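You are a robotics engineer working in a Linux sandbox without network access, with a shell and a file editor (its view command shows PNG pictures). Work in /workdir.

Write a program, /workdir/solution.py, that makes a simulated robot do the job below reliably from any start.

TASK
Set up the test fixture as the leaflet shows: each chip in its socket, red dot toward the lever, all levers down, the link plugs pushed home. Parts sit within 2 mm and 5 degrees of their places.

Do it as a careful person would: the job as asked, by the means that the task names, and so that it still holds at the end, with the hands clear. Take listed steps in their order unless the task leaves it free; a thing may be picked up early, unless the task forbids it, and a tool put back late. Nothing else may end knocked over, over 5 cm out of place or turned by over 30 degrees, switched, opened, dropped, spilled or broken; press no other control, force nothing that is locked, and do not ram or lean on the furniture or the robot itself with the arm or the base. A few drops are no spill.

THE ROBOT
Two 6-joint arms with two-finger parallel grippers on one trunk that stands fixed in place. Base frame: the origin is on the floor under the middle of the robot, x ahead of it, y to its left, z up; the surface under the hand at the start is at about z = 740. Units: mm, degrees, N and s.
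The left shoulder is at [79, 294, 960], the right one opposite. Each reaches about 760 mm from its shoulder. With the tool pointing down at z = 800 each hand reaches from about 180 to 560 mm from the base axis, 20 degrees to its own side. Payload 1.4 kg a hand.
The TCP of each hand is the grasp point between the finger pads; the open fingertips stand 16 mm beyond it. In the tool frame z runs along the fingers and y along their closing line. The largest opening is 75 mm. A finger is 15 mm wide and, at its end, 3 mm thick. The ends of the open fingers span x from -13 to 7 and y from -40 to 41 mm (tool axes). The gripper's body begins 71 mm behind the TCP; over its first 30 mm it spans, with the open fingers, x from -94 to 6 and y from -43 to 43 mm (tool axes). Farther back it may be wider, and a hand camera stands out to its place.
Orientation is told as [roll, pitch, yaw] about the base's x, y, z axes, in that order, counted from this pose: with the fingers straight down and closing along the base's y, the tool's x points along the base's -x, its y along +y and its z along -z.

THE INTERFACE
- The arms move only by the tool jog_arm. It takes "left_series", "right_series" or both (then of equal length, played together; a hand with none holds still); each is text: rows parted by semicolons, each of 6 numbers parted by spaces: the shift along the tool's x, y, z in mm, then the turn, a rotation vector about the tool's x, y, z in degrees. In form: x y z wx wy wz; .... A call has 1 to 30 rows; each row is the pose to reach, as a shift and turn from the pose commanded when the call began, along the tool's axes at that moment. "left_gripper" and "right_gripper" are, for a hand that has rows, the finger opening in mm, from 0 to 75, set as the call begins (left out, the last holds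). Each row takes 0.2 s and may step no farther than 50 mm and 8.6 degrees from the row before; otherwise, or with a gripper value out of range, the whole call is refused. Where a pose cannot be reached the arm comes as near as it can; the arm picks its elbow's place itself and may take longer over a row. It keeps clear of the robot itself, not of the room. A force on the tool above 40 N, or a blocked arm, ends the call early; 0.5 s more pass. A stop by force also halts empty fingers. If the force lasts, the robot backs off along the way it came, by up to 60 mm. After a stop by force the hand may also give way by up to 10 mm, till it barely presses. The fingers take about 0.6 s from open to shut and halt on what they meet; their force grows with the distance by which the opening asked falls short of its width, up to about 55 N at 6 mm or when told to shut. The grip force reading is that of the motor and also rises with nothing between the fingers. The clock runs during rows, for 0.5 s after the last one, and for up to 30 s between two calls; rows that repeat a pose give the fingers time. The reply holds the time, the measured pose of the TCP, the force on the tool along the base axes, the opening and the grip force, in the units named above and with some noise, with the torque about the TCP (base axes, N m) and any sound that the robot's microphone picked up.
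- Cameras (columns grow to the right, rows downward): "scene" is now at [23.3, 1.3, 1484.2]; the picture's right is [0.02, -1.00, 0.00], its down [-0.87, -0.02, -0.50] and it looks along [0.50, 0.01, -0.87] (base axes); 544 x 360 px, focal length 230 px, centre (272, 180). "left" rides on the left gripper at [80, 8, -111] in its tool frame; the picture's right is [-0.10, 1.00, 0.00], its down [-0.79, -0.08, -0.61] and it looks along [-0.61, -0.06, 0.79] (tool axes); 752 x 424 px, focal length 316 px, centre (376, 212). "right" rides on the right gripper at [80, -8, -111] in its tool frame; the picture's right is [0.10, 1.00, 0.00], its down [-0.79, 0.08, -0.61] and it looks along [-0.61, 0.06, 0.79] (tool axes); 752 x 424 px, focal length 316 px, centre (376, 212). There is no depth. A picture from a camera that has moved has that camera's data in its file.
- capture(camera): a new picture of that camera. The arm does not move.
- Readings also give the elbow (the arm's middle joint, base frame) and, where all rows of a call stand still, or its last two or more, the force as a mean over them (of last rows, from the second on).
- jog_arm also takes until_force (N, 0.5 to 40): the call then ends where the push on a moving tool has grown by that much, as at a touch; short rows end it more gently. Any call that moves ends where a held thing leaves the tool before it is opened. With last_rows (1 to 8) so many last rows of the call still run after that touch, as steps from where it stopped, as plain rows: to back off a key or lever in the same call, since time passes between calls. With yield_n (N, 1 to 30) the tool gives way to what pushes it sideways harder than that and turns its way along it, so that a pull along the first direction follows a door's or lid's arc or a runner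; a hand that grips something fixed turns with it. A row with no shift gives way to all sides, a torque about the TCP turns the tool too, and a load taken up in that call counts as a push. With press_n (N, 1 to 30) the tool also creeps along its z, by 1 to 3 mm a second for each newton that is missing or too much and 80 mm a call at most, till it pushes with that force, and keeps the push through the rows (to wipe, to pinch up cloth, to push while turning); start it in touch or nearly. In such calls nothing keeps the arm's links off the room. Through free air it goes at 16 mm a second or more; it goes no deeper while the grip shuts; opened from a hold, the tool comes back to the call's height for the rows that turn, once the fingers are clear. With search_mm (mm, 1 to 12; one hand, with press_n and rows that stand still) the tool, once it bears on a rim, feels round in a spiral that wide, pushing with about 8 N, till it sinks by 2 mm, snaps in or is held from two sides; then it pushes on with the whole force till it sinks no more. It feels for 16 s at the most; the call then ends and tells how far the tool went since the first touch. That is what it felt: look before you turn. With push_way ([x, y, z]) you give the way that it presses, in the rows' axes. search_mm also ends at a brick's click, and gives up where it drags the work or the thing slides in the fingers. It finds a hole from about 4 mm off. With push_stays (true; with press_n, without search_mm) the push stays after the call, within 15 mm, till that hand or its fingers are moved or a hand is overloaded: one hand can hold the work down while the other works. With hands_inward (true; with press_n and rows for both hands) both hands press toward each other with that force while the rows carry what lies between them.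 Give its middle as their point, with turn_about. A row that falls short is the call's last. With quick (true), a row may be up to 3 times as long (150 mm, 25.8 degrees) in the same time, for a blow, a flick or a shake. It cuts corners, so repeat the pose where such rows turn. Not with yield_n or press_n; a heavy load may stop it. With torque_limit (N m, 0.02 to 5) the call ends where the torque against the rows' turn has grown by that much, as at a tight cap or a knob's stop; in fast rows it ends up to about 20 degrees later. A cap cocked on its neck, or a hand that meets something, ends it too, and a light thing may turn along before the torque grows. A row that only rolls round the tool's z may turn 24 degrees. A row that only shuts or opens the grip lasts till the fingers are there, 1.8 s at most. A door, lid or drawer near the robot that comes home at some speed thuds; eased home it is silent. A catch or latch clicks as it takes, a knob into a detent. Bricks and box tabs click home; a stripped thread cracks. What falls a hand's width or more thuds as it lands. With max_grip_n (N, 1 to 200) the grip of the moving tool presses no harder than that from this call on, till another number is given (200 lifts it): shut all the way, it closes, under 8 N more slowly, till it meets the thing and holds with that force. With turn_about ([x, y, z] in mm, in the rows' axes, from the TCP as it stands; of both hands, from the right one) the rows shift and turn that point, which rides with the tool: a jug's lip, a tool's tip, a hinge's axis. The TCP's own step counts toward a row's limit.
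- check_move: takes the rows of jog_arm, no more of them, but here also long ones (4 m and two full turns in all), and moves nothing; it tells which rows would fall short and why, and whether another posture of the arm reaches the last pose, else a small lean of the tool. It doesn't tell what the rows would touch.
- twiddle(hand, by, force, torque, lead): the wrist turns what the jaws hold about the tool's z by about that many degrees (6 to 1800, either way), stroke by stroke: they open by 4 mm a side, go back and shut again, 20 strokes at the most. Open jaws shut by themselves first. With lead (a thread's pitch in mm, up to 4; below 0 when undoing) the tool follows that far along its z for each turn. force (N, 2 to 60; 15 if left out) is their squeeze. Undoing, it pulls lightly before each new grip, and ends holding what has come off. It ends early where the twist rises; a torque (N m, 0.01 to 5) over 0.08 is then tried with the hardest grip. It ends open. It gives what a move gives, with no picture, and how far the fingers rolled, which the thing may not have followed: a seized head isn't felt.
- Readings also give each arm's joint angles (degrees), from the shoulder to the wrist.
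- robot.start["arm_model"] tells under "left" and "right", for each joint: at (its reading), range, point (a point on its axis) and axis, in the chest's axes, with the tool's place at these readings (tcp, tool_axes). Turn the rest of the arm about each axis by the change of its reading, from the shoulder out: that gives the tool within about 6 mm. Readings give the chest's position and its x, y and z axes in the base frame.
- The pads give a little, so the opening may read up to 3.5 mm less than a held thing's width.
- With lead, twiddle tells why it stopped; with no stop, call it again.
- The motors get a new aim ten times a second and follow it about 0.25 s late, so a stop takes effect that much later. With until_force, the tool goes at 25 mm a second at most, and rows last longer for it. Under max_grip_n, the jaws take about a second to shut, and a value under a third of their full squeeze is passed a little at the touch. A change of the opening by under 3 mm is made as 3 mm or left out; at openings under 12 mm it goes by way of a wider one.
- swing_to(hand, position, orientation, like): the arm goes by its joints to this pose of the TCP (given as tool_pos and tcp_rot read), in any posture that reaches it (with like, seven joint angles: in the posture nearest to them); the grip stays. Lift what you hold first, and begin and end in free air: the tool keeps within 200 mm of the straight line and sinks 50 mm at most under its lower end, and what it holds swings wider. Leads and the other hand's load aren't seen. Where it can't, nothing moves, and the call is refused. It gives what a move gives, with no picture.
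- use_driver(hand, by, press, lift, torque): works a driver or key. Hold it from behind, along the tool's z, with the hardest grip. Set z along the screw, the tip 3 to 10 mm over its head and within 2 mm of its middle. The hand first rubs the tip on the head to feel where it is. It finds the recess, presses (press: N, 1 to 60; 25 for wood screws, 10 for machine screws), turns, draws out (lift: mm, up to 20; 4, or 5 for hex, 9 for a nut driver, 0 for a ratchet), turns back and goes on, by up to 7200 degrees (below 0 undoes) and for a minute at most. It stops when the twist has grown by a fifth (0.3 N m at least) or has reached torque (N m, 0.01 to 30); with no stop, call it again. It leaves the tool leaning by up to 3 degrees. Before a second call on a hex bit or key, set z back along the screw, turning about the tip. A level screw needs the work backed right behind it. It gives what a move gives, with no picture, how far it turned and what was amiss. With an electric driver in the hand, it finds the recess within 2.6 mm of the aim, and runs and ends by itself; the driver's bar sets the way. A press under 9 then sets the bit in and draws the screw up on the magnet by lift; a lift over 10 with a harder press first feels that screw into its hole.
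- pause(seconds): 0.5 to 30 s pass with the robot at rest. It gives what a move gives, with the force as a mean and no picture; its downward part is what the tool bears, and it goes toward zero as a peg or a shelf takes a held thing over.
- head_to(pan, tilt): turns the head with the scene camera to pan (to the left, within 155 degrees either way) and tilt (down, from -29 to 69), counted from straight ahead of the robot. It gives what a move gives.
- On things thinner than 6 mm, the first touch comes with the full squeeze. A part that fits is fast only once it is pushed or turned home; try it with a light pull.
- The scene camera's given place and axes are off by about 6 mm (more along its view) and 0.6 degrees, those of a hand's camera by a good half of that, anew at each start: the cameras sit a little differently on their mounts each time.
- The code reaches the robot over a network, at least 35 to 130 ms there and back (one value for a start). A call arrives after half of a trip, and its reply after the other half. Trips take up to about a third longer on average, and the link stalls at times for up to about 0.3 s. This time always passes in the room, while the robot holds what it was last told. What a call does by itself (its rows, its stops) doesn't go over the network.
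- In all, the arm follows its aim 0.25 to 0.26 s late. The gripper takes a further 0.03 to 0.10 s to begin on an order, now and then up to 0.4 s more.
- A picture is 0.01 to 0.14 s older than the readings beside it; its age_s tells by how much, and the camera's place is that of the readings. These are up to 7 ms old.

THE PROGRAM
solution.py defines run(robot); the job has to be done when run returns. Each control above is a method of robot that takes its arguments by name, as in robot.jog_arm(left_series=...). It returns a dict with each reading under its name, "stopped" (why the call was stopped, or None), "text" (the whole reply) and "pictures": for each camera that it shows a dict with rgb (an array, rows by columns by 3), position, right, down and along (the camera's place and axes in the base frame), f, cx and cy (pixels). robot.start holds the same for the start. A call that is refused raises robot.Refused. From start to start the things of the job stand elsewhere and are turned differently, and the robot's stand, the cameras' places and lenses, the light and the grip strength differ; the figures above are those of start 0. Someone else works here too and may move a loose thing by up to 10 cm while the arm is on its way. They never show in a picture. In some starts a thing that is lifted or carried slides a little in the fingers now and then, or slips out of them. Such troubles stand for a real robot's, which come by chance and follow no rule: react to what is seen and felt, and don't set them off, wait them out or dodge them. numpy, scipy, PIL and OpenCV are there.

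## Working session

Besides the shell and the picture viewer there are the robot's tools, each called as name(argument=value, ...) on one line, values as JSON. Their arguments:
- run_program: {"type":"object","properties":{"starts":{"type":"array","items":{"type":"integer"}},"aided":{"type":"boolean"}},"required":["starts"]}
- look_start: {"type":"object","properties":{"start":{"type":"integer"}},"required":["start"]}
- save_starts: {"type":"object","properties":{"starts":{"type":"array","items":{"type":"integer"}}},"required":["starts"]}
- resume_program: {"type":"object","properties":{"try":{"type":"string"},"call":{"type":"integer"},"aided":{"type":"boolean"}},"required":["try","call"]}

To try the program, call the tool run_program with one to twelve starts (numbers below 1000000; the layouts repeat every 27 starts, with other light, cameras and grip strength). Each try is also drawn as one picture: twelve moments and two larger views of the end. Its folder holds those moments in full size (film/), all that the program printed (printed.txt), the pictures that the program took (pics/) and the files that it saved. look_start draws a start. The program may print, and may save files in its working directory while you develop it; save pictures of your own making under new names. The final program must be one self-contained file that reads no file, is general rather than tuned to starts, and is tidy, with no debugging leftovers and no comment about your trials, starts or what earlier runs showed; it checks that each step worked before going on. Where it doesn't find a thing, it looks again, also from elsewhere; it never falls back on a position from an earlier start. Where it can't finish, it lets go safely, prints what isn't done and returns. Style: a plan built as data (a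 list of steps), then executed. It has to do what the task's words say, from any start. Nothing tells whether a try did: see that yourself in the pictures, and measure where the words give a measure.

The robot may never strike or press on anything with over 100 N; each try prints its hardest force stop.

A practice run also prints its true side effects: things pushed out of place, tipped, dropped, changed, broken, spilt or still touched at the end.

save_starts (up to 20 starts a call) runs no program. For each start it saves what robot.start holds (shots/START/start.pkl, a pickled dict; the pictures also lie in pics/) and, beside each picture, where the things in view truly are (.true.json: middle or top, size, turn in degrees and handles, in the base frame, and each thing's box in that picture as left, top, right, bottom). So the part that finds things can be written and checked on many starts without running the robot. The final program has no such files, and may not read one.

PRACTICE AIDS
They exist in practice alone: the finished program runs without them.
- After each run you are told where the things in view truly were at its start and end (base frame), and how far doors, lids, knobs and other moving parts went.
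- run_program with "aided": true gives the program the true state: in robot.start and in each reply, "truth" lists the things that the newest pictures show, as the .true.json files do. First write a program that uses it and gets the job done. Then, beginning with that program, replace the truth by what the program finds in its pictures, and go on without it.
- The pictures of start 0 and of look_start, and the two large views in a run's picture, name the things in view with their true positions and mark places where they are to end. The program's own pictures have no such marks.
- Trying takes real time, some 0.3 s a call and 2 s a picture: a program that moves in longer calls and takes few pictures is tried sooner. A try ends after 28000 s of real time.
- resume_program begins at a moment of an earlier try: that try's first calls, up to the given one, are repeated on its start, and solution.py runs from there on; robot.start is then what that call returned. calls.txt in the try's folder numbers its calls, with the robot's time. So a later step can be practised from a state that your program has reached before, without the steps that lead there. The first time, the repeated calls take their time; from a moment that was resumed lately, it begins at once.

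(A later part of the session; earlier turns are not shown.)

```bash
cd /workdir && cat src/60* src/70* src/75* src/80*
```

```text
# ---------------------------------------------------------------- finding things

def raised(X, rise):
    return shift(z=rise) @ X


def apart(A, B):
    return norm(A[..., :3, 3] - B[..., :3, 3], axis=-1)


def over_board(bench, point, margin=0.):
    return (abs(carry(inv(bench.fixture), [point])[0, :2]) < [WALL_X + margin, WALL_Y + margin]).all()


def take_stock(bench, view, Kind, on_board=False, colours=None):
    """Enter the loose things of a kind that a view shows on the table, or on the fixture."""
    unhidden = view.open.copy()
    for thing in bench.things:
        if thing.home is not None:
            view.hide(carry(thing.pose, box(*thing.bounds)))
    if not on_board:
        view.hide(carry(bench.fixture, box(*BASE)))
    placed = [thing.colour for thing in bench.things if type(thing) is Kind and thing.home is not None]
    colours = colours or [colour for colour, count in Kind.stock.items() if count > placed.count(colour)]
    for seen in Kind.spot(view, colours, BOARD + 12 if on_board else np.mean(Kind.levels)):
        if on_board == over_board(bench, lying(seen)[:3, 3]):
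            bench.things = [thing for thing in bench.things if not (
                type(thing) is Kind and thing.home is None and
                (apart(thing.pose, seen.pose) < 14 or Kind.stock[seen.colour] == 1 and thing.colour == seen.colour))] + [seen]
    view.open = unhidden


def search(bench, Kind, colour, near=None):
    """The known loose things of that kind and colour. Looks first near a point, if one is given,
    and then over the table and the fixture, from two sides, till there is one."""
    stops = carry(bench.fixture, patch((-150, 0, 150), (-420, -240, -80, 80, 240, 420), TABLE - BOARD))
    first = carry(bench.fixture, [Kind.likely])[0] if near is None else np.r_[near[:2], TABLE]
    stops = [first] + sorted(stops, key=lambda stop: norm(stop - first))
    for count, (aside, point) in enumerate((aside, point) for aside in (0, 50, -50) for point in stops):
        if bench.loose(Kind, colour) and (near is None or count):
            return bench.loose(Kind, colour)
        view = bench.look_at(point + [0, 0, 15], 230, 72, aside)
        if view:
            take_stock(bench, view, Kind)
            if over_board(bench, point, 40) and (near is not None or aside):
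                take_stock(bench, view, Kind, True)
    raise Trouble(f'no {colour} {Kind.kind} is in sight')


def find_again(bench, view, thing):
    """Bring a lying thing's pose up to date from a view. One view tells its distance poorly,
    so its height is drawn toward that of what it lies on."""
    X = lying(thing)
    height = min(thing.levels, key=lambda z: abs(z - X[2, 3]))
    if slope(X) < 5 and abs(height - X[2, 3]) < 6:
        X = level(*X[:2, 3], height, heading(X))
    for rise, tilt in ((.8 if view.placed else 1.5, .5), (4, 6)):
        fit = Fit([view], thing.shape, X @ thing.flat, (6, 6, rise, tilt, tilt, 4), X)
        note('  again', fit.share, fit.count, parts(inv(X) @ fit.pose @ inv(thing.flat)), fit.pose[:3, 3], view.placed)  #dev
        if fit.share > .72 and fit.count > 30:
            thing.pose = fit.pose
            return
    bench.lose(thing)
    raise Trouble(f'the {thing.colour} {thing.kind} is not where it was')


def inspect(bench, plug):
    """Look at a plug from two sides: how it lies, and what stands about it."""
    views, point = [], lying(plug)[:3, 3]
    for aside in (45, -45):
        view = bench.look_at(point, 170, 70, aside, [view.arm for view in views])
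        if view:
            views.append(view)
            take_stock(bench, view, Plug, over_board(bench, point), [plug.colour])
    if plug in bench.things:
        bench.lose(plug)
        raise Trouble(f'the {plug.colour} plug is not where it was')
    about = norm(bench.ground.places - point, axis=2) < 45
    bench.ground.bare |= about & ~np.any([bench.unexplained(view) for view in views], 0)
    for seen in bench.loose(Plug, plug.colour):
        seen.inspected = norm(lying(seen)[:3, 3] - point) < 20


# ---------------------------------------------------------------- choosing grasps and places

def strain(arm, G, rise=22.):
    """How awkward it is to be at G and to rise from there; infinite out of reach. With the elbow
    nearly straight, small moves are coarse."""
    q = arm.joints_for(G)
    room = np.minimum(joint_room(q), joint_room(arm.joints_for(raised(G, rise))) + 4)
    return np.where(room > 1, 20 / (np.maximum(room, 1) + 4) + (np.maximum(55 - q[..., 2], 0) / 13) ** 2, np.inf)


def graspable(thing):
    """The thing's pose, set level unless it clearly leans."""
    X = lying(thing)
    return thing.pose if slope(X) > 6 else level(*X[:3, 3], heading(X)) @ thing.flat


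class Routes:
    """The ways to bring a thing to its goal: at once, or set down on the table and taken anew."""

    def __init__(self, bench, thing, goal):
        self.bench, self.thing, self.goal = bench, thing, goal
        self.heights = bench.heights(thing)
        self.hands = {arm: hand_points(arm, thing.openings.max()) for arm in bench.arms}
        room = cv2.distanceTransform((self.heights.tight <= TABLE).astype(np.uint8), cv2.DIST_L2, 5) * CELL
        spots = bench.ground.places[::10, ::10][room[::10, ::10] > 38]
        remote = norm(spots - carry(bench.fixture, [(-150, 0, TABLE - BOARD)]), axis=1)
        spots, remote = spots[np.argsort(remote)[:140]], np.sort(remote)[:140]
        self.places = (pose(spots + [0, 0, thing.levels[0] - TABLE])[:, None] @ spin(2, np.arange(0, 360, 15.)) @ thing.flat).reshape(-1, 4, 4)
        self.finals = [(arm, g, cost + self.direct(arm, g)) for arm in bench.arms
                       for g, cost in zip(thing.grasps[thing.final], thing.grasp_costs[thing.final]) if np.isfinite(self.direct(arm, g))]
        self.next_costs = np.array([strain(arm, self.places @ g) + cost for arm, g, cost in self.finals] + [np.repeat(15 + remote / 20, 24)])
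        self.place_costs = 5 + np.repeat(20 / (nearest(room, cells_of(spots)) - 28), 24)

    def direct(self, arm, g):
        return 2 * float(strain(arm, self.goal @ g))

    def staging(self, arm, g):
        """Cost and pose of the best place on the table for the thing when it is held by the grasp g."""
        own = self.place_costs + strain(arm, self.places @ g)
        best = np.argsort(own + self.next_costs.min(0))[:60]
        costs = self.next_costs[:, best]
        for row, (other, final, _) in enumerate(self.finals):
            costs[row] += self.heights.crowding(self.places[best] @ final, self.hands[other])
        costs = own[best] + costs.min(0) + self.heights.crowding(self.places[best] @ g, self.hands[arm])
        return (costs.min(), self.places[best[costs.argmin()]]) if len(best) else (np.inf, None)

    def choose(self):
        """Cost, arm and number of the best grasp for the thing where it lies."""
        thing, options = self.thing, []
        poses = graspable(thing) @ thing.grasps
        for arm in self.bench.arms:
            costs = strain(arm, poses) + thing.grasp_costs
            for G in self.bench.misses:
                costs += 4 * (norm(parts(inv(G) @ poses), axis=1) < 15)
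            for opening in np.unique(thing.openings):
                some = (thing.openings == opening) & np.isfinite(costs)
                if some.any():
                    costs[some] += self.heights.crowding(poses[some], hand_points(arm, opening))
            for k in set(np.argsort(costs)[:4]) | set(np.flatnonzero(thing.final)):
                if np.isfinite(costs[k]):
                    onward = self.direct(arm, thing.grasps[k]) if thing.final[k] else np.inf
                    options.append((costs[k] + (onward if np.isfinite(onward) else self.staging(arm, thing.grasps[k])[0]), arm, k))
        return min(options, key=lambda option: option[0], default=(np.inf, None, None))


# ---------------------------------------------------------------- taking and setting down

SIGHT_LINE = shift(*PAD) @ spin(1, -33.5)       # at the pads, z along the camera's ray to them


def take(bench, arm, thing, k):
    """Close in on a thing by eye, grip it with the grasp k and lift it."""
    g, planned = thing.grasps[k], thing.pose
    bench.travel(arm, raised(graspable(thing) @ g, thing.hover + 15), thing.openings[k])
    for _ in range(4):
        find_again(bench, bench.look(arm), thing)
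        if apart(thing.pose, planned) > 15 or norm(parts(inv(planned) @ thing.pose)[3:]) > 14:
            raise Trouble(f'the {thing.colour} {thing.kind} has been moved')
        G = graspable(thing) @ g
        if apart(raised(G, thing.hover), arm.pose) < 2.5:
            break
        arm.glide(raised(G, thing.hover), 8)
    bench.misses.append(G)
    arm.glide(G, 4)
    arm.settle(G, within=thing.care, tries=3)
    keep('mark', 'grasp'); arm.view()  #dev
    arm.grip(0, thing.squeeze, 6)
    note('  gripped', arm.opening)  #dev
    arm.load, arm.grasp, arm.hold = thing, k, inv(arm.pose) @ thing.pose
    arm.glide(bench.above(arm, arm.pose, 22), 5)
    check_hold(bench, arm, bench.look(arm))
    bench.misses.pop()


def squared(hold):
    """A hold as the pads' squeeze makes it: square to them and midway between them."""
    across = hold[:3, 1] * np.sign(hold[1, 1])
    X = shift(*hold[:3, 3] * [1, 0, 1]) @ pose(turn=np.degrees(np.arccos(min(across[1], 1))) * unit(np.cross(across, [0, 1, 0])))
    return X @ shift(*-hold[:3, 3]) @ hold


def unhidden(bench, thing, X):
    """The thing's shape, without what the fixture hides of it at about the pose X."""
    M, boxes = inv(bench.fixture) @ X, [BASE] + bench.on_board()

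    def shape(eye):
        rows = thing.shape(eye)
        return rows[~behind(carry(M, [eye])[0], carry(M, rows[:, :3]), boxes)]
    return shape


def check_hold(bench, arm, view):
    """Measure how the load sits in the fingers. The picture tells little along the camera's ray."""
    thing, G = arm.load, arm.pose
    if arm.opening < .55 * thing.width:
        raise Trouble(f'the {thing.colour} {thing.kind} is not in the hand')
    square = abs(arm.opening - thing.width + 1) < 2.2 and abs(arm.hold[1, 1]) > .7
    guess, about = G @ (squared(arm.hold) if square else arm.hold), G @ SIGHT_LINE
    doubt, shape = (3, .7, .3, 1, thing.turn_doubt, 1) if square else (4, 3, 3, 6, 6, 6), unhidden(bench, thing, guess)
    fit, outline = Fit([view], shape, guess, doubt, about), in_sight(view, shape, guess)
    if fit.share < .6 and len(outline):
        tries = grid((10, 2), (9 * int(thing.turn_doubt), 4.5))
        poses = about @ pose(tries[:, :1] * [1, 0, 0], tries[:, 1:] * [0, 1, 0]) @ inv(about) @ guess
        slid = poses[(match(view, outline, poses, 1.2) - .15 * norm(tries * [1, .3], axis=1)).argmax()]
        other = Fit([view], shape, slid, doubt, about, reaches=(5, 4, 3, 2))
        fit = other if other.share > .7 and other.count > 1.2 * fit.count else fit
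    note('  hold', fit.share, fit.count, parts(inv(about) @ fit.pose @ inv(guess) @ about), arm.opening, 'pad', carry(inv(fit.pose) @ G, [PAD])[0], slope(inv(fit.pose) @ G @ DOWN))  #dev
    arm.hold = inv(G) @ (fit.pose if fit.share > .45 else guess)
    thing.pose = G @ arm.hold


def let_go(bench, arm, opening):
    thing = arm.load
    thing.pose, arm.load = arm.pose @ arm.hold, None
    arm.grip(opening)
    arm.glide(bench.above(arm, arm.pose, thing.hover + 12), 5)


def table_grasp(arm):
    """The grasp that rests the load on the table with the hand tilted as when it took it."""
    thing = arm.load
    G = thing.flat @ thing.grasps[arm.grasp]
    X = G @ arm.hold
    lowest = min(carry(X, box(*thing.bounds))[:, 2].min(), carry(G, patch((-5.3, 6), (-20, 20), TIP[2]))[:, 2].min())
    X = X @ inv(thing.flat)
    return inv(level(*X[:2, 3], lowest + thing.levels[0] - TABLE, heading(X)) @ thing.flat) @ G


def set_down(bench, arm, goal):
    """Lay the load on a bare spot from which it can go on to its goal."""
    thing = arm.load
    for _ in range(4):
        cost, place = Routes(bench, thing, goal).staging(arm, table_grasp(arm))
        if not np.isfinite(cost):
            bench.survey_front(arm)
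            continue
        note('stage', cost, place[:3, 3], heading(place @ inv(thing.flat)))  #dev
        bench.travel(arm, raised(place @ table_grasp(arm), 24))
        view = bench.look(arm)
        check_hold(bench, arm, view)
        taken = bench.unexplained(view) & (norm(bench.ground.places - (place @ inv(thing.flat))[:3, 3], axis=2) < 36)
        note('  taken', taken.sum())  #dev
        if taken.sum() < 25:
            arm.glide(raised(place @ table_grasp(arm), 4), 6)
            arm.glide(raised(place @ table_grasp(arm), -1.5), 2)
            let_go(bench, arm, arm.opening + 12)
            thing.pose = place
            return find_again(bench, bench.look(arm), thing)
        bench.ground.bare &= ~taken
    raise Trouble(f'there is no room to set the {thing.colour} {thing.kind} down')


def recover(bench):
    """After a trouble: lift the hand that was at work, and see whether it still holds its load."""
    for arm in bench.arms:
        try:
            if not arm.parked:
                arm.glide(bench.above(arm, arm.pose, 20), 6)
            if arm.load:
                check_hold(bench, arm, bench.look(arm))
        except Trouble:
            if arm.load and arm.opening < .55 * arm.load.width:
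                arm.load.pose = arm.pose @ arm.hold
                bench.lose(arm.load)
                arm.load = None


def pick_up(bench, Kind, colour, goal):
    """Take a thing of that kind and colour by the best route to the goal; gives the arm that has it."""
    near, bench.lost_at = bench.lost_at, None
    things = search(bench, Kind, colour, near)
    if Kind is Plug and not things[0].inspected:
        inspect(bench, things[0])
        things = search(bench, Kind, colour)
    options = [(*Routes(bench, thing, goal).choose(), thing) for thing in things]
    cost, arm, k, thing = min(options, key=lambda option: option[0] - 20 * over_board(bench, option[3].pose[:3, 3]))
    note('route', colour, cost, arm and arm.side, k, lying(thing)[:3, 3], heading(lying(thing)))  #dev
    if not np.isfinite(cost):
        bench.lose(thing)
        raise Trouble(f'no hand reaches the {colour} {Kind.kind}')
    take(bench, arm, thing, k)
    return arm


def bring(bench, Kind, colour, goal, put_in):
    """Bring a thing to its goal, over the table where need be. put_in(arm) tells whether it is there."""
    trouble, refusals = Trouble(f'the {colour} {Kind.kind} does not go in'), 0
    for _ in range(7):
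        try:
            arm = next((arm for arm in bench.arms if arm.load), None) or pick_up(bench, Kind, colour, goal)
            thing = arm.load
            if refusals < 2 and Kind.final[arm.grasp] and np.isfinite(strain(arm, goal @ inv(arm.hold))):
                refusals += 1
                if put_in(arm):
                    return
            else:
                refusals = 0
                set_down(bench, arm, goal)
        except Trouble as error:
            note('TROUBLE', error)  #dev
            trouble = error
            recover(bench)
    raise trouble


# ---------------------------------------------------------------- chips

SEAT_Z = 15.5       # the top of a seated chip over the board


def seat_of(bench, station):
    return bench.fixture @ shift(SOCKET_X, STATIONS[station], SEAT_Z)


def chip_is_seated(bench, arm, chip, station):
    """Judge from two views whether a chip lies flat in its socket; brings its pose up to date."""
    seat, views = seat_of(bench, station), [bench.look(arm)]
    aside = bench.above(arm, shift(0, -90 * arm.s, 0) @ arm.pose, 40)
    bench.travel(arm, aside)
    views.append(bench.look(arm))
    fit = max((Fit(views, chip.shape, X, (5, 5, 5, 5, 5, 5)) for X in (seat, chip.pose)), key=lambda fit: fit.share * fit.count)
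    miss = parts(inv(seat) @ fit.pose)
    note('  seated', fit.share, fit.count, miss, [view.placed for view in views])  #dev
    if fit.share < .6 or fit.count < 50:
        bench.lose(chip)
        raise Trouble(f'the {chip.colour} chip is not on socket {station + 1}')
    chip.pose = fit.pose
    return (abs(miss) < [1.9, 1.9, 1.1, 6, 1.9, 3.5]).all()


def seat_chip(bench, arm, station):
    """Lower a chip nose first and a little short into its socket, slide it ahead and let go."""
    chip, seat = arm.load, seat_of(bench, station)
    over = seat @ shift(-1, 0, 7) @ spin(1, 2.5)
    bench.travel(arm, raised(over, 17) @ inv(arm.hold))
    check_hold(bench, arm, bench.look(arm))
    for _ in range(3):
        arm.glide(over @ inv(arm.hold), 5)
        for _ in range(4):
            check_hold(bench, arm, bench.look(arm))
            miss = parts(inv(over) @ chip.pose)
            note('  over', miss)  #dev
            if (abs(miss) < [1, .55, 2, 3, 2.5, .7]).all():
                break
            arm.settle(over, arm.hold, .45, 4, (.6, 1, .3, .2, .25, .7))
        arm.nudge((0, 0, -(inv(seat) @ chip.pose)[2, 3] - 1.5), 5)
        check_hold(bench, arm, bench.look(arm, True))
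        miss = parts(inv(seat) @ chip.pose)
        note('  down', miss, arm.force)  #dev
        if abs(miss[1]) + .44 * abs(miss[5]) < 1.6:
            break
        arm.glide(raised(arm.pose, 9), 4)
    arm.nudge(seat[:3, :3] @ [np.clip(1.5 - miss[0], 1, 4), 0, -1], 4)
    check_hold(bench, arm, bench.look(arm, True))  #dev
    note('  ahead', parts(inv(seat) @ chip.pose), arm.force)  #dev
    let_go(bench, arm, 25)
    if chip_is_seated(bench, arm, chip, station):
        chip.home = station
    return chip.home is not None


def put_chip(bench, station, colour):
    bring(bench, Chip, colour, seat_of(bench, station), lambda arm: seat_chip(bench, arm, station))


# ---------------------------------------------------------------- levers
# Lever frame: the pivot, z along the lever.

KNOB_OUT, KNOB_RADIUS, KNOB_STRETCH = 22.3, 3.6, 2.4


def lever_at(bench, station, angle):
    return bench.fixture @ shift(-56, STATIONS[station] + 13.5, 7.4) @ spin(1, -angle)


def knob_shape(eye):
    ray = unit(np.array([0, 0, KNOB_OUT]) - eye)
    across, a = unit(np.cross(ray, [0, 0, 1.])), (np.arange(16)[:, None] + .5) * np.pi / 8
    outward = np.cos(a) * across + np.sin(a) * np.cross(ray, across)
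    points = KNOB_RADIUS * outward + (KNOB_OUT + KNOB_STRETCH * np.sign(outward[:, 2:])) * [0, 0, 1]
    return np.c_[points, np.cross(outward, ray), np.tile(unit(np.array([1, .3, .6])), (16, 1))]


def lever_angle(bench, view, station):
    """How far a lever has been turned down, or None where the view doesn't show it."""
    angles = np.arange(-2, 96, 1.)
    poses = lever_at(bench, station, angles)
    outlines = np.array([np.c_[carry(X, rows[:, :3]), rows[:, 3:6] @ X[:3, :3].T, rows[:, 6:]]
                         for X in poses for rows in [knob_shape((inv(X) @ view.camera)[:3, 3])]]).reshape(-1, 9)
    target, inward, weight, _ = trace(view, np.eye(4), outlines, 2)
    miss = ((view.pixels(outlines[:, :3]) - target) * inward).sum(1)
    scores = (weight * np.exp(-miss ** 2) * view.sees(outlines[:, :3])).reshape(len(angles), -1).mean(1)
    note('  lever', station, angles[scores.argmax()], scores.max(), np.sort(scores[abs(angles - angles[scores.argmax()]) > 8])[-1])  #dev
    return angles[scores.argmax()] if scores.max() > .4 else None


KNOB_GRIP = np.array([0, 0, 12.])       # where the knob sits between the pads


def at_knob(bench, station, angle, pitch):
    knob = carry(lever_at(bench, station, angle), [(0, 0, KNOB_OUT)])[0]
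    return level(*knob, heading(bench.fixture)) @ spin(1, pitch) @ DOWN @ shift(*-KNOB_GRIP)


def close_lever(bench, station):
    """Take a lever by its knob and bear on it along its arc, harder and harder till it turns."""
    angle, force = 0., 5.
    for attempt in range(5):
        options = [(float(strain(arm, np.array([at_knob(bench, station, a, pitch) for a in (0, 90)])).max()) + abs(pitch + 15) / 15, arm, pitch)
                   for arm in bench.arms for pitch in (-5, -15, -25, -35)]
        cost, arm, pitch = min(options, key=lambda option: option[0] + option[1].parked)
        try:
            bench.travel(arm, raised(at_knob(bench, station, angle, pitch), 24), 18)
            seen = lever_angle(bench, bench.look(arm), station)
            if seen is not None and seen >= 87:
                bench.levers_down.add(station)
                return
            angle = angle if seen is None else seen
            G = at_knob(bench, station, angle, pitch)
            arm.glide(G, 6)
            bench.look(arm)
            arm.settle(G, within=.8, tries=3)
            arm.grip(0, 30, 6)
            note('  knob', arm.side, pitch, arm.opening)  #dev
            stalls = 0
            while stalls < 2 and force < 32 and arm.opening > 3:
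                arm.lean(at_knob(bench, station, angle, pitch), -force * lever_at(bench, station, min(angle + 10, 90))[:3, 0], KNOB_GRIP, 2)
                knob = carry(inv(lever_at(bench, station, 0)) @ arm.pose, [KNOB_GRIP])[0]
                now = np.degrees(np.arctan2(-knob[0], knob[2]))
                note('  turn', force, now, knob, arm.force)  #dev
                if now < angle + 3:
                    force += 2
                stalls += now > 88
                angle = float(np.clip(now, angle, 90))
            arm.lean(arm.pose, np.zeros(3), KNOB_GRIP, 4)
            arm.grip(15)
            arm.glide(raised(arm.pose, 24), 6)
        except Trouble as error:
            note('TROUBLE', error)  #dev
            arm.grip(15)
            recover(bench)
        force = max(5., force - 6)
    raise Trouble(f'lever {station + 1} does not stay down')


# ---------------------------------------------------------------- plugs
# A hand that holds a plug upright has its camera level with the board and the jack out of sight,
# so the pins feel for their holes.

PIN_TIPS = shift(z=-PIN_LENGTH)


def jack_of(bench, station):
    return bench.fixture @ shift(JACK_X, STATIONS[station], .4)


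def pins_from(arm, jack):
    """Where the tips of the held plug's pins are, counted from the jack."""
    return parts(inv(jack) @ arm.pose @ arm.hold @ PIN_TIPS)


def bear_down(arm, jack, height, force, rub=np.zeros((0, 3))):
    """Press on the held plug, whose pins' tips are that high over the jack."""
    arm.lean(raised(jack, height) @ inv(arm.hold @ PIN_TIPS), np.array([0, 0, -force]), carry(arm.hold, [(0, 0, -8)])[0], 4, rub @ jack[:3, :3].T)


def spiral(first, last, turns):
    angles = np.linspace(0, 2 * np.pi * turns, int(7 * turns))
    return np.linspace(first, last, len(angles))[:, None] * np.c_[np.cos(angles), .7 * np.sin(angles), 0 * angles]


def put_plug(bench, station, colour):
    bring(bench, Plug, colour, jack_of(bench, station), lambda arm: insert_plug(bench, arm, station))
```

```bash
cd /workdir && cat src/30* exp/r1.py exp/p2.py dev/rec.py; cat dev/o.sh dev/w.py dev/show.py
```

```text
# ---------------------------------------------------------------- fitting outlines to pictures
# An outline is an array of rows: a point, the edge's direction (the inside lies to its left), and
# the change of colour from the outside to the inside.

class View:
    """A picture and its camera's pose. cover lists convex bodies that hide part of it; glow tells
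    by how many pixels bright areas spread into dark ones at full contrast."""

    def __init__(self, picture, camera, cover=(), glow=.8):
        self.rgb = picture['rgb'].astype(np.float32)
        self.soft = cv2.GaussianBlur(self.rgb, (0, 0), .6)
        self.f, self.centre = picture['f'], np.array([picture['cx'] - .5, picture['cy'] - .5])
        self.camera, self.glow = camera, glow
        self.open = np.zeros(self.rgb.shape[:2], np.uint8)
        self.open[4:-4, 4:-4] = 1
        for corners in cover:
            self.hide(corners)

    def hide(self, corners):
        hull = cv2.convexHull(np.clip(np.rint(self.pixels(corners)), -9999, 9999).astype(np.int32))
        cv2.fillConvexPoly(self.open, hull, 0)
        cv2.polylines(self.open, [hull], True, 0, 5)

    def project(self, Q):
        return Q[..., :2] / np.maximum(Q[..., 2:], 1.) * self.f + self.centre

    def pixels(self, points):
        return self.project(carry(inv(self.camera), points))

    def on_level(self, pixels, z):
        """Where the rays of these pixels come down to height z."""
        pixels = np.asarray(pixels, float)
        rays = np.concatenate([(pixels - self.centre) / self.f, np.ones(pixels.shape[:-1] + (1,))], -1)
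        rays = rays @ self.camera[:3, :3].T
        return self.camera[:3, 3] + rays * (z - self.camera[2, 3]) / np.minimum(rays[..., 2:], -1e-3)

    def sees(self, points):
        return nearest(self.open, self.pixels(points)) > 0

    def colour(self, points):
        """Median colour of those points that are in sight, or None."""
        seen = self.sees(points)
        return np.median(nearest(self.soft, self.pixels(points)[seen]), 0) if seen.any() else None

    def edges(self, X, outline):
        """Pixels and inward normals of an outline at the pose(s) X."""
        M = inv(self.camera) @ X
        at = self.project(carry(M, outline[:, :3]))
        along = unit(self.project(carry(M, outline[:, :3] + .1 * outline[:, 3:6])) - at)
        return at, along[..., ::-1] * [1, -1]


def nearest(image, pixels):
    at = np.clip(np.rint(pixels), 0, [image.shape[1] - 1, image.shape[0] - 1]).astype(int)
    return image[at[..., 1], at[..., 0]]


def blobs(mask, least):
    """Pixel lists of a mask's connected parts, the largest first."""
    count, labels, stats, _ = cv2.connectedComponentsWithStats(mask.astype(np.uint8))
    found = []
    for k in 1 + np.argsort(-stats[1:, 4]):
        x, y, w, h, area = stats[k]
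        if area >= least:
            found.append(np.argwhere(labels[y:y + h, x:x + w] == k)[:, ::-1] + [x, y])
    return found


def sample(image, pixels):
    grid = pixels.astype(np.float32).reshape(len(pixels), -1, 2)
    return cv2.remap(image, grid, None, cv2.INTER_LINEAR, borderMode=cv2.BORDER_REPLICATE).reshape(
        pixels.shape[:-1] + image.shape[2:])


def edge(a, b, change, step=3., trim=1.):
    a, b = np.array(a, float), np.array(b, float)
    length = norm(b - a)
    count = max(1, round((length - 2 * trim) / step))
    at = trim + (np.arange(count) + .5) * (length - 2 * trim) / count
    return np.c_[a + at[:, None] * unit(b - a), np.tile(np.r_[unit(b - a), unit(np.array(change, float))], (count, 1))]


def rectangle(x, y, z, half_x, half_y, change, step=3., trim=1., sides=(0, 1, 2, 3)):
    c = [(x + i * half_x, y + j * half_y, z) for i, j in ((-1, -1), (1, -1), (1, 1), (-1, 1), (-1, -1))]
    return np.vstack([edge(c[k], c[k + 1], change, step, trim) for k in sides])


def circle(x, y, z, radius, change, count=8):
    a = np.arange(count) * 2 * np.pi / count
    return np.c_[x + radius * np.cos(a), y + radius * np.sin(a), np.full(count, z), -np.sin(a), np.cos(a), 0 * a,
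                 np.tile(unit(np.array(change, float)), (count, 1))]


def box(low, high):
    return np.array([(x, y, z) for x in (low[0], high[0]) for y in (low[1], high[1]) for z in (low[2], high[2])], float)


def behind(eye, points, boxes):
    """Which points are hidden from the eye by any of the boxes (each a low and a high corner)."""
    way = points - eye
    way = np.where(abs(way) < 1e-9, 1e-9, way)
    crossings = (np.array(boxes, float)[:, :, None] - eye) / way
    enter, leave = crossings.min(1).max(2), crossings.max(1).min(2)
    return ((enter < leave) & (enter < 1 - .6 / norm(way, axis=1)) & (leave > 0)).any(0)


def in_sight(view, shape, X):
    """The part of a shape's outline that the view shows; a shape maps an eye's place to an outline."""
    outline = shape((inv(X) @ view.camera)[:3, 3])
    return outline[view.sees(carry(X, outline[:, :3]))]


def grid(*ranges):
    """All combinations of (reach, step) ranges about zero."""
    axes = [np.arange(-round(reach / step), round(reach / step) + 1) * step for reach, step in ranges]
    return np.stack(np.meshgrid(*axes, indexing='ij'), -1).reshape(-1, len(axes))


def match(view, outline, poses, blur, limit=30.):
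    """How well the picture's edges agree with an outline at each of many poses."""
    image = cv2.GaussianBlur(view.rgb, (0, 0), blur)
    slopes = np.dstack([cv2.Sobel(image, -1, 1, 0), cv2.Sobel(image, -1, 0, 1)]) * (blur / 3.2) * view.open[..., None]
    scores = []
    for some in np.array_split(poses, 1 + len(poses) * len(outline) // 200000):
        at, inward = view.edges(some, outline)
        slope = np.einsum('pnkc,nc->pnk', nearest(slopes, at).reshape(at.shape[:2] + (2, 3)), outline[:, 6:9])
        scores.append(np.clip((slope * inward).sum(-1), -limit, limit).mean(1))
    return np.concatenate(scores)


def trace(view, X, outline, reach, adapt=False):
    """For each row the strongest fitting edge within reach pixels: its place, normal, weight and
    contrast. With adapt, the change of colour is taken from the picture itself."""
    at, inward = view.edges(X, outline)
    steps = np.arange(-reach - 1, reach + 1.01, .5)
    strip = (at[:, None, None] + steps[:, None, None] * inward[:, None, None]
             + np.array([-1, 0, 1.])[:, None] * (inward[:, ::-1] * [1, -1])[:, None, None])
    profile, change = sample(view.soft, strip).mean(2), outline[:, 6:9]
    if adapt:
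        change = unit(profile[:, -3:].mean(1) - profile[:, :3].mean(1) + 20 * change)
    slope = np.einsum('nsc,nc->ns', profile[:, 2:] - profile[:, :-2], change)
    middle, steps = slope[:, 1:-1], steps[2:-2]
    peaks = (middle >= slope[:, :-2]) & (middle > slope[:, 2:]) & (middle > 4)
    merit = np.where(peaks, middle * np.exp(-.5 * (steps / (.7 * reach)) ** 2), 0)
    best, rows = merit.argmax(1), np.arange(len(outline))
    a, b, c = slope[rows, best], slope[rows, best + 1], slope[rows, best + 2]
    found = merit[rows, best] > 0
    outside, inside = (profile[rows, np.clip(best + 2 + k, 0, len(steps) + 3)] for k in (-3, 3))
    shares = np.maximum((inside - outside) * change, 1e-3)
    contrast = (shares * (inside - outside) / (inside + outside + 1)).sum(1) / shares.sum(1)
    off = found * (steps[best] + .25 * (a - c) / np.minimum(a - 2 * b + c, -1e-6) + view.glow * contrast)
    return at + off[:, None] * inward, inward, found * np.minimum(b / 20, 1), contrast


class Fit:
    """A shape fitted to views, beginning at start. It is expected at the pose guess, give or take
    doubt (three shifts, three turns) along the axes of the frame about. Gives the pose, the share
    and the number of outline rows that agree, and what the pictures tell in that frame. The edges
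    of a small thing count for less, and may stand against any background."""

    def __init__(self, views, shape, guess, doubt, about=None, start=None, reaches=(8, 6, 4, 3, 2), small=True):
        about = guess if about is None else about
        local = inv(about) @ guess
        change = np.eye(4) if start is None else inv(about) @ start @ inv(local)
        prior = 1 / np.array(doubt, float) ** 2
        self.pose, self.share, self.count, self.information = guess, 0., 0, np.zeros((6, 6))
        for reach in reaches:
            X = about @ change @ local
            outlines = [(view, in_sight(view, shape, X)) for view in views]
            traces = [(view, rows[:, :3], *trace(view, X, rows, reach, small and reach < 3)) for view, rows in outlines if len(rows) >= 8]
            if not traces:
                return
            for _ in range(4):
                miss, J, weight, contrast = map(np.concatenate, zip(*(self.misses(about, change @ local, *each) for each in traces)))
                W = weight / (1 + (miss / (.4 * reach)) ** 2) ** 2 / (2. if small else .7) ** 2
                information = J.T @ (J * W[:, None])
                step = -np.linalg.solve(information + np.diag(prior), J.T @ (W * miss) + prior * parts(change))
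                change = pose(step[:3], step[3:]) @ change
        agree = (weight > .3) & (abs(miss) < 1)
        self.pose, self.share, self.count, self.information = about @ change @ local, agree.mean(), agree.sum(), information
        self.glow = views[0].glow + (W * miss * contrast).sum() / ((W * contrast ** 2).sum() + 30)

    @staticmethod
    def misses(about, X, view, points, target, inward, weight, contrast):
        seen, P = inv(view.camera) @ about, carry(X, points)
        Q = carry(seen, P)
        pull = np.c_[inward, -(inward * Q[:, :2]).sum(1) / Q[:, 2]] * view.f / Q[:, 2:] @ seen[:3, :3]
        return ((view.project(Q) - target) * inward).sum(1), np.c_[pull, np.radians(np.cross(P, pull))], weight, contrast


def true_plug(b, c, jack):
    for t in b.robot.truth or []:
        if c + ' link' in t['name']:
            return np.array(t['centre']) - [0, 0, 21] - jack[:3, 3], t['tilt']
def insert_plug(b, arm, station):
    c = arm.load.colour
    for k in (station, {2: 5, 5: 3, 0: 2}[station]):
        jack = jack_of(b, k)
        if not np.isfinite(strain(arm, jack @ inv(arm.hold))): continue
        b.travel(arm, raised(jack, 16) @ inv(arm.hold @ PIN_TIPS))
        check_hold(b, arm, b.look(arm))
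        for off, F in (((0, 0), 4), ((3, 0), 4), ((-3, 0), 4), ((0, 2), 4), ((2, -2), 6), ((-2, -2), 6), ((0, 0), 6)):
            J = jack @ shift(*off)
            arm.glide(raised(J, 3) @ inv(arm.hold @ PIN_TIPS), 5)
            check_hold(b, arm, b.look(arm))
            note('hover', k, off, F, pins_from(arm, jack)[:3], true_plug(b, c, jack))
            for r in ((1, 4.5, 3.3), (4.5, 8, 3.3)):
                bear_down(arm, J, 0, F, spiral(*r))
                e = pins_from(arm, jack); arm.view()
                note('   rubbed', e[:3], arm.force, true_plug(b, c, jack))
                if e[2] < -3 - .55 * F: break
            arm.lean(arm.pose, np.zeros(3), PAD, 3)
            note('   relaxed', pins_from(arm, jack)[:3])
            arm.glide(raised(arm.pose, 14 - pins_from(arm, jack)[2]), 4)
            check_hold(b, arm, b.look(arm))
    jack = jack_of(b, station)
    b.travel(arm, raised(jack, 16) @ inv(arm.hold @ PIN_TIPS))
    check_hold(b, arm, b.look(arm))
    arm.glide(raised(jack, 3) @ inv(arm.hold @ PIN_TIPS), 5)
    check_hold(b, arm, b.look(arm))
    for r in ((1, 4.5, 3.3), (4.5, 8, 3.3)):
        bear_down(arm, jack, 0, 5, spiral(*r))
        e = pins_from(arm, jack); arm.view()
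        note('   rubbed', e[:3], arm.force, true_plug(b, c, jack))
        if e[2] < -5.8: break
    else:
        return True
    for F in (10, 16, 22, 28, 33):
        bear_down(arm, jack, -12, F); arm.view()
        note('   push', F, pins_from(arm, jack)[:3], arm.force, true_plug(b, c, jack))
    bear_down(arm, jack, -16, 0); arm.view()
    note('   relaxed', pins_from(arm, jack)[:3], arm.force, true_plug(b, c, jack))
    plug = arm.load
    let_go(b, arm, 40)
    fit = Fit([b.look(arm)], unhidden(b, plug, jack), jack, (.3, .5, 5, 1, 1, 1))
    note('  home', fit.share, fit.count, parts(inv(jack) @ fit.pose), true_plug(b, c, jack))
    return True
def run(robot):
    b = Bench(robot); b.get_bearings(); keep('fixture', b.fixture)
    k, c = ((2, 'yellow'), (5, 'white'), (0, 'red'))[int(robot.start['right_tool_pos'][0] * 10) % 3]
    put_plug(b, k, c)
def run(robot):
    b = Bench(robot); b.get_bearings(); keep('fixture', b.fixture)
    for k, c in ((2, 'yellow'), (3, 'blue'), (5, 'white')):
        try:
            put_plug(b, k, c)
        except Trouble as t: print(t)
    keep('ground', b.ground.bare)
    for arm in b.arms: b.park(arm)
import pickle, time, traceback
np.set_printoptions(precision=2, suppress=True, linewidth=200)
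OUT = open('out.txt', 'w')
LOG = []
def note(*a):
    print('[%d]' % Recorder.calls, *[round(float(x), 2) if isinstance(x, (float, np.floating)) else x for x in a], file=OUT, flush=True)
def keep(*a):
    LOG.append((Recorder.calls,) + a)
class Recorder:
    calls = 0
    def __init__(s, robot):
        s.robot = robot; s.start = robot.start; s.Refused = robot.Refused; s.truth = None
    def __getattr__(s, name):
        def call(**kw):
            t0 = time.time(); d = getattr(s.robot, name)(**kw); Recorder.calls += 1; d['wall'] = time.time() - t0
            if d.get('truth'): s.truth = d['truth']
            keep('call', name, kw, {k: v for k, v in d.items() if k != 'pictures'})
            return d
        return call
def recorded(main):
    def run(robot):
        try:
            main(Recorder(robot))
        except Exception:
            print(traceback.format_exc()[-300:]); note(traceback.format_exc())
        finally:
            pickle.dump(LOG, open('log.pkl', 'wb'))
    return run
import cProfile, pstats, io
_recorded = recorded
def recorded(main):
    inner = _recorded(main)
    def run(robot):
        prof = cProfile.Profile(time.process_time); prof.runcall(inner, robot)
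        text = io.StringIO(); pstats.Stats(prof, stream=text).sort_stats('cumtime').print_stats('solution', 32)
        open('profile.txt', 'w').write(text.getvalue())
    return run
#!/bin/bash
# o.sh RUN a b [exclude-regex]
awk -F'[][]' -v a=$2 -v b=$3 '$2>=a && $2<=b' /workdir/runs/$1/out.txt | grep -v "${4:-sight\|settled}" | sed 's/  */ /g; s/\[ /[/g' | cut -c1-150
import sys; sys.path.insert(0,'/workdir/dev')
from viz import *
run=sys.argv[1]; ns=[int(a) for a in sys.argv[2].split(',')]; k=int(sys.argv[3]); s=float(sys.argv[4]) if len(sys.argv)>4 else 3
w,h=(int(a) for a in sys.argv[5].split('x')) if len(sys.argv)>5 else (125,100)
F=[l[2] for l in log(run) if l[1]=='fixture'][0]
V=[v for v in views(run) if v.n in ns]
ims=[draw(v,s=s,crop=(carry(F,[(JACK_X,STATIONS[k],15)])[0],w,h) if w<700 else None) for v in V]
mont(ims,'v/a.png',max(1,int(1500//(w*s))),labels=[f'{v.n} {v.side[0]}' for v in V])
import sys; sys.path.insert(0,'/workdir/dev')
from viz import *
run=sys.argv[1]; ns=[int(a) for a in sys.argv[2].split(',')]
s=float(sys.argv[3]) if len(sys.argv)>3 else 2
w,h=(int(a) for a in sys.argv[4].split('x')) if len(sys.argv)>4 else (240,170)
V=[v for v in views(run) if (v.n in ns if len(ns)!=2 else ns[0]<=v.n<=ns[1]) and v.side!='scene']
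ims=[draw(v,s=s,crop=(carry(v.tool,[(0,0,18)])[0],w,h) if w<700 else None) for v in V]
mont(ims,'v/a.png',max(1,int(1500//(w*s))),labels=[f'{v.n} {v.side[0]}' for v in V])
```

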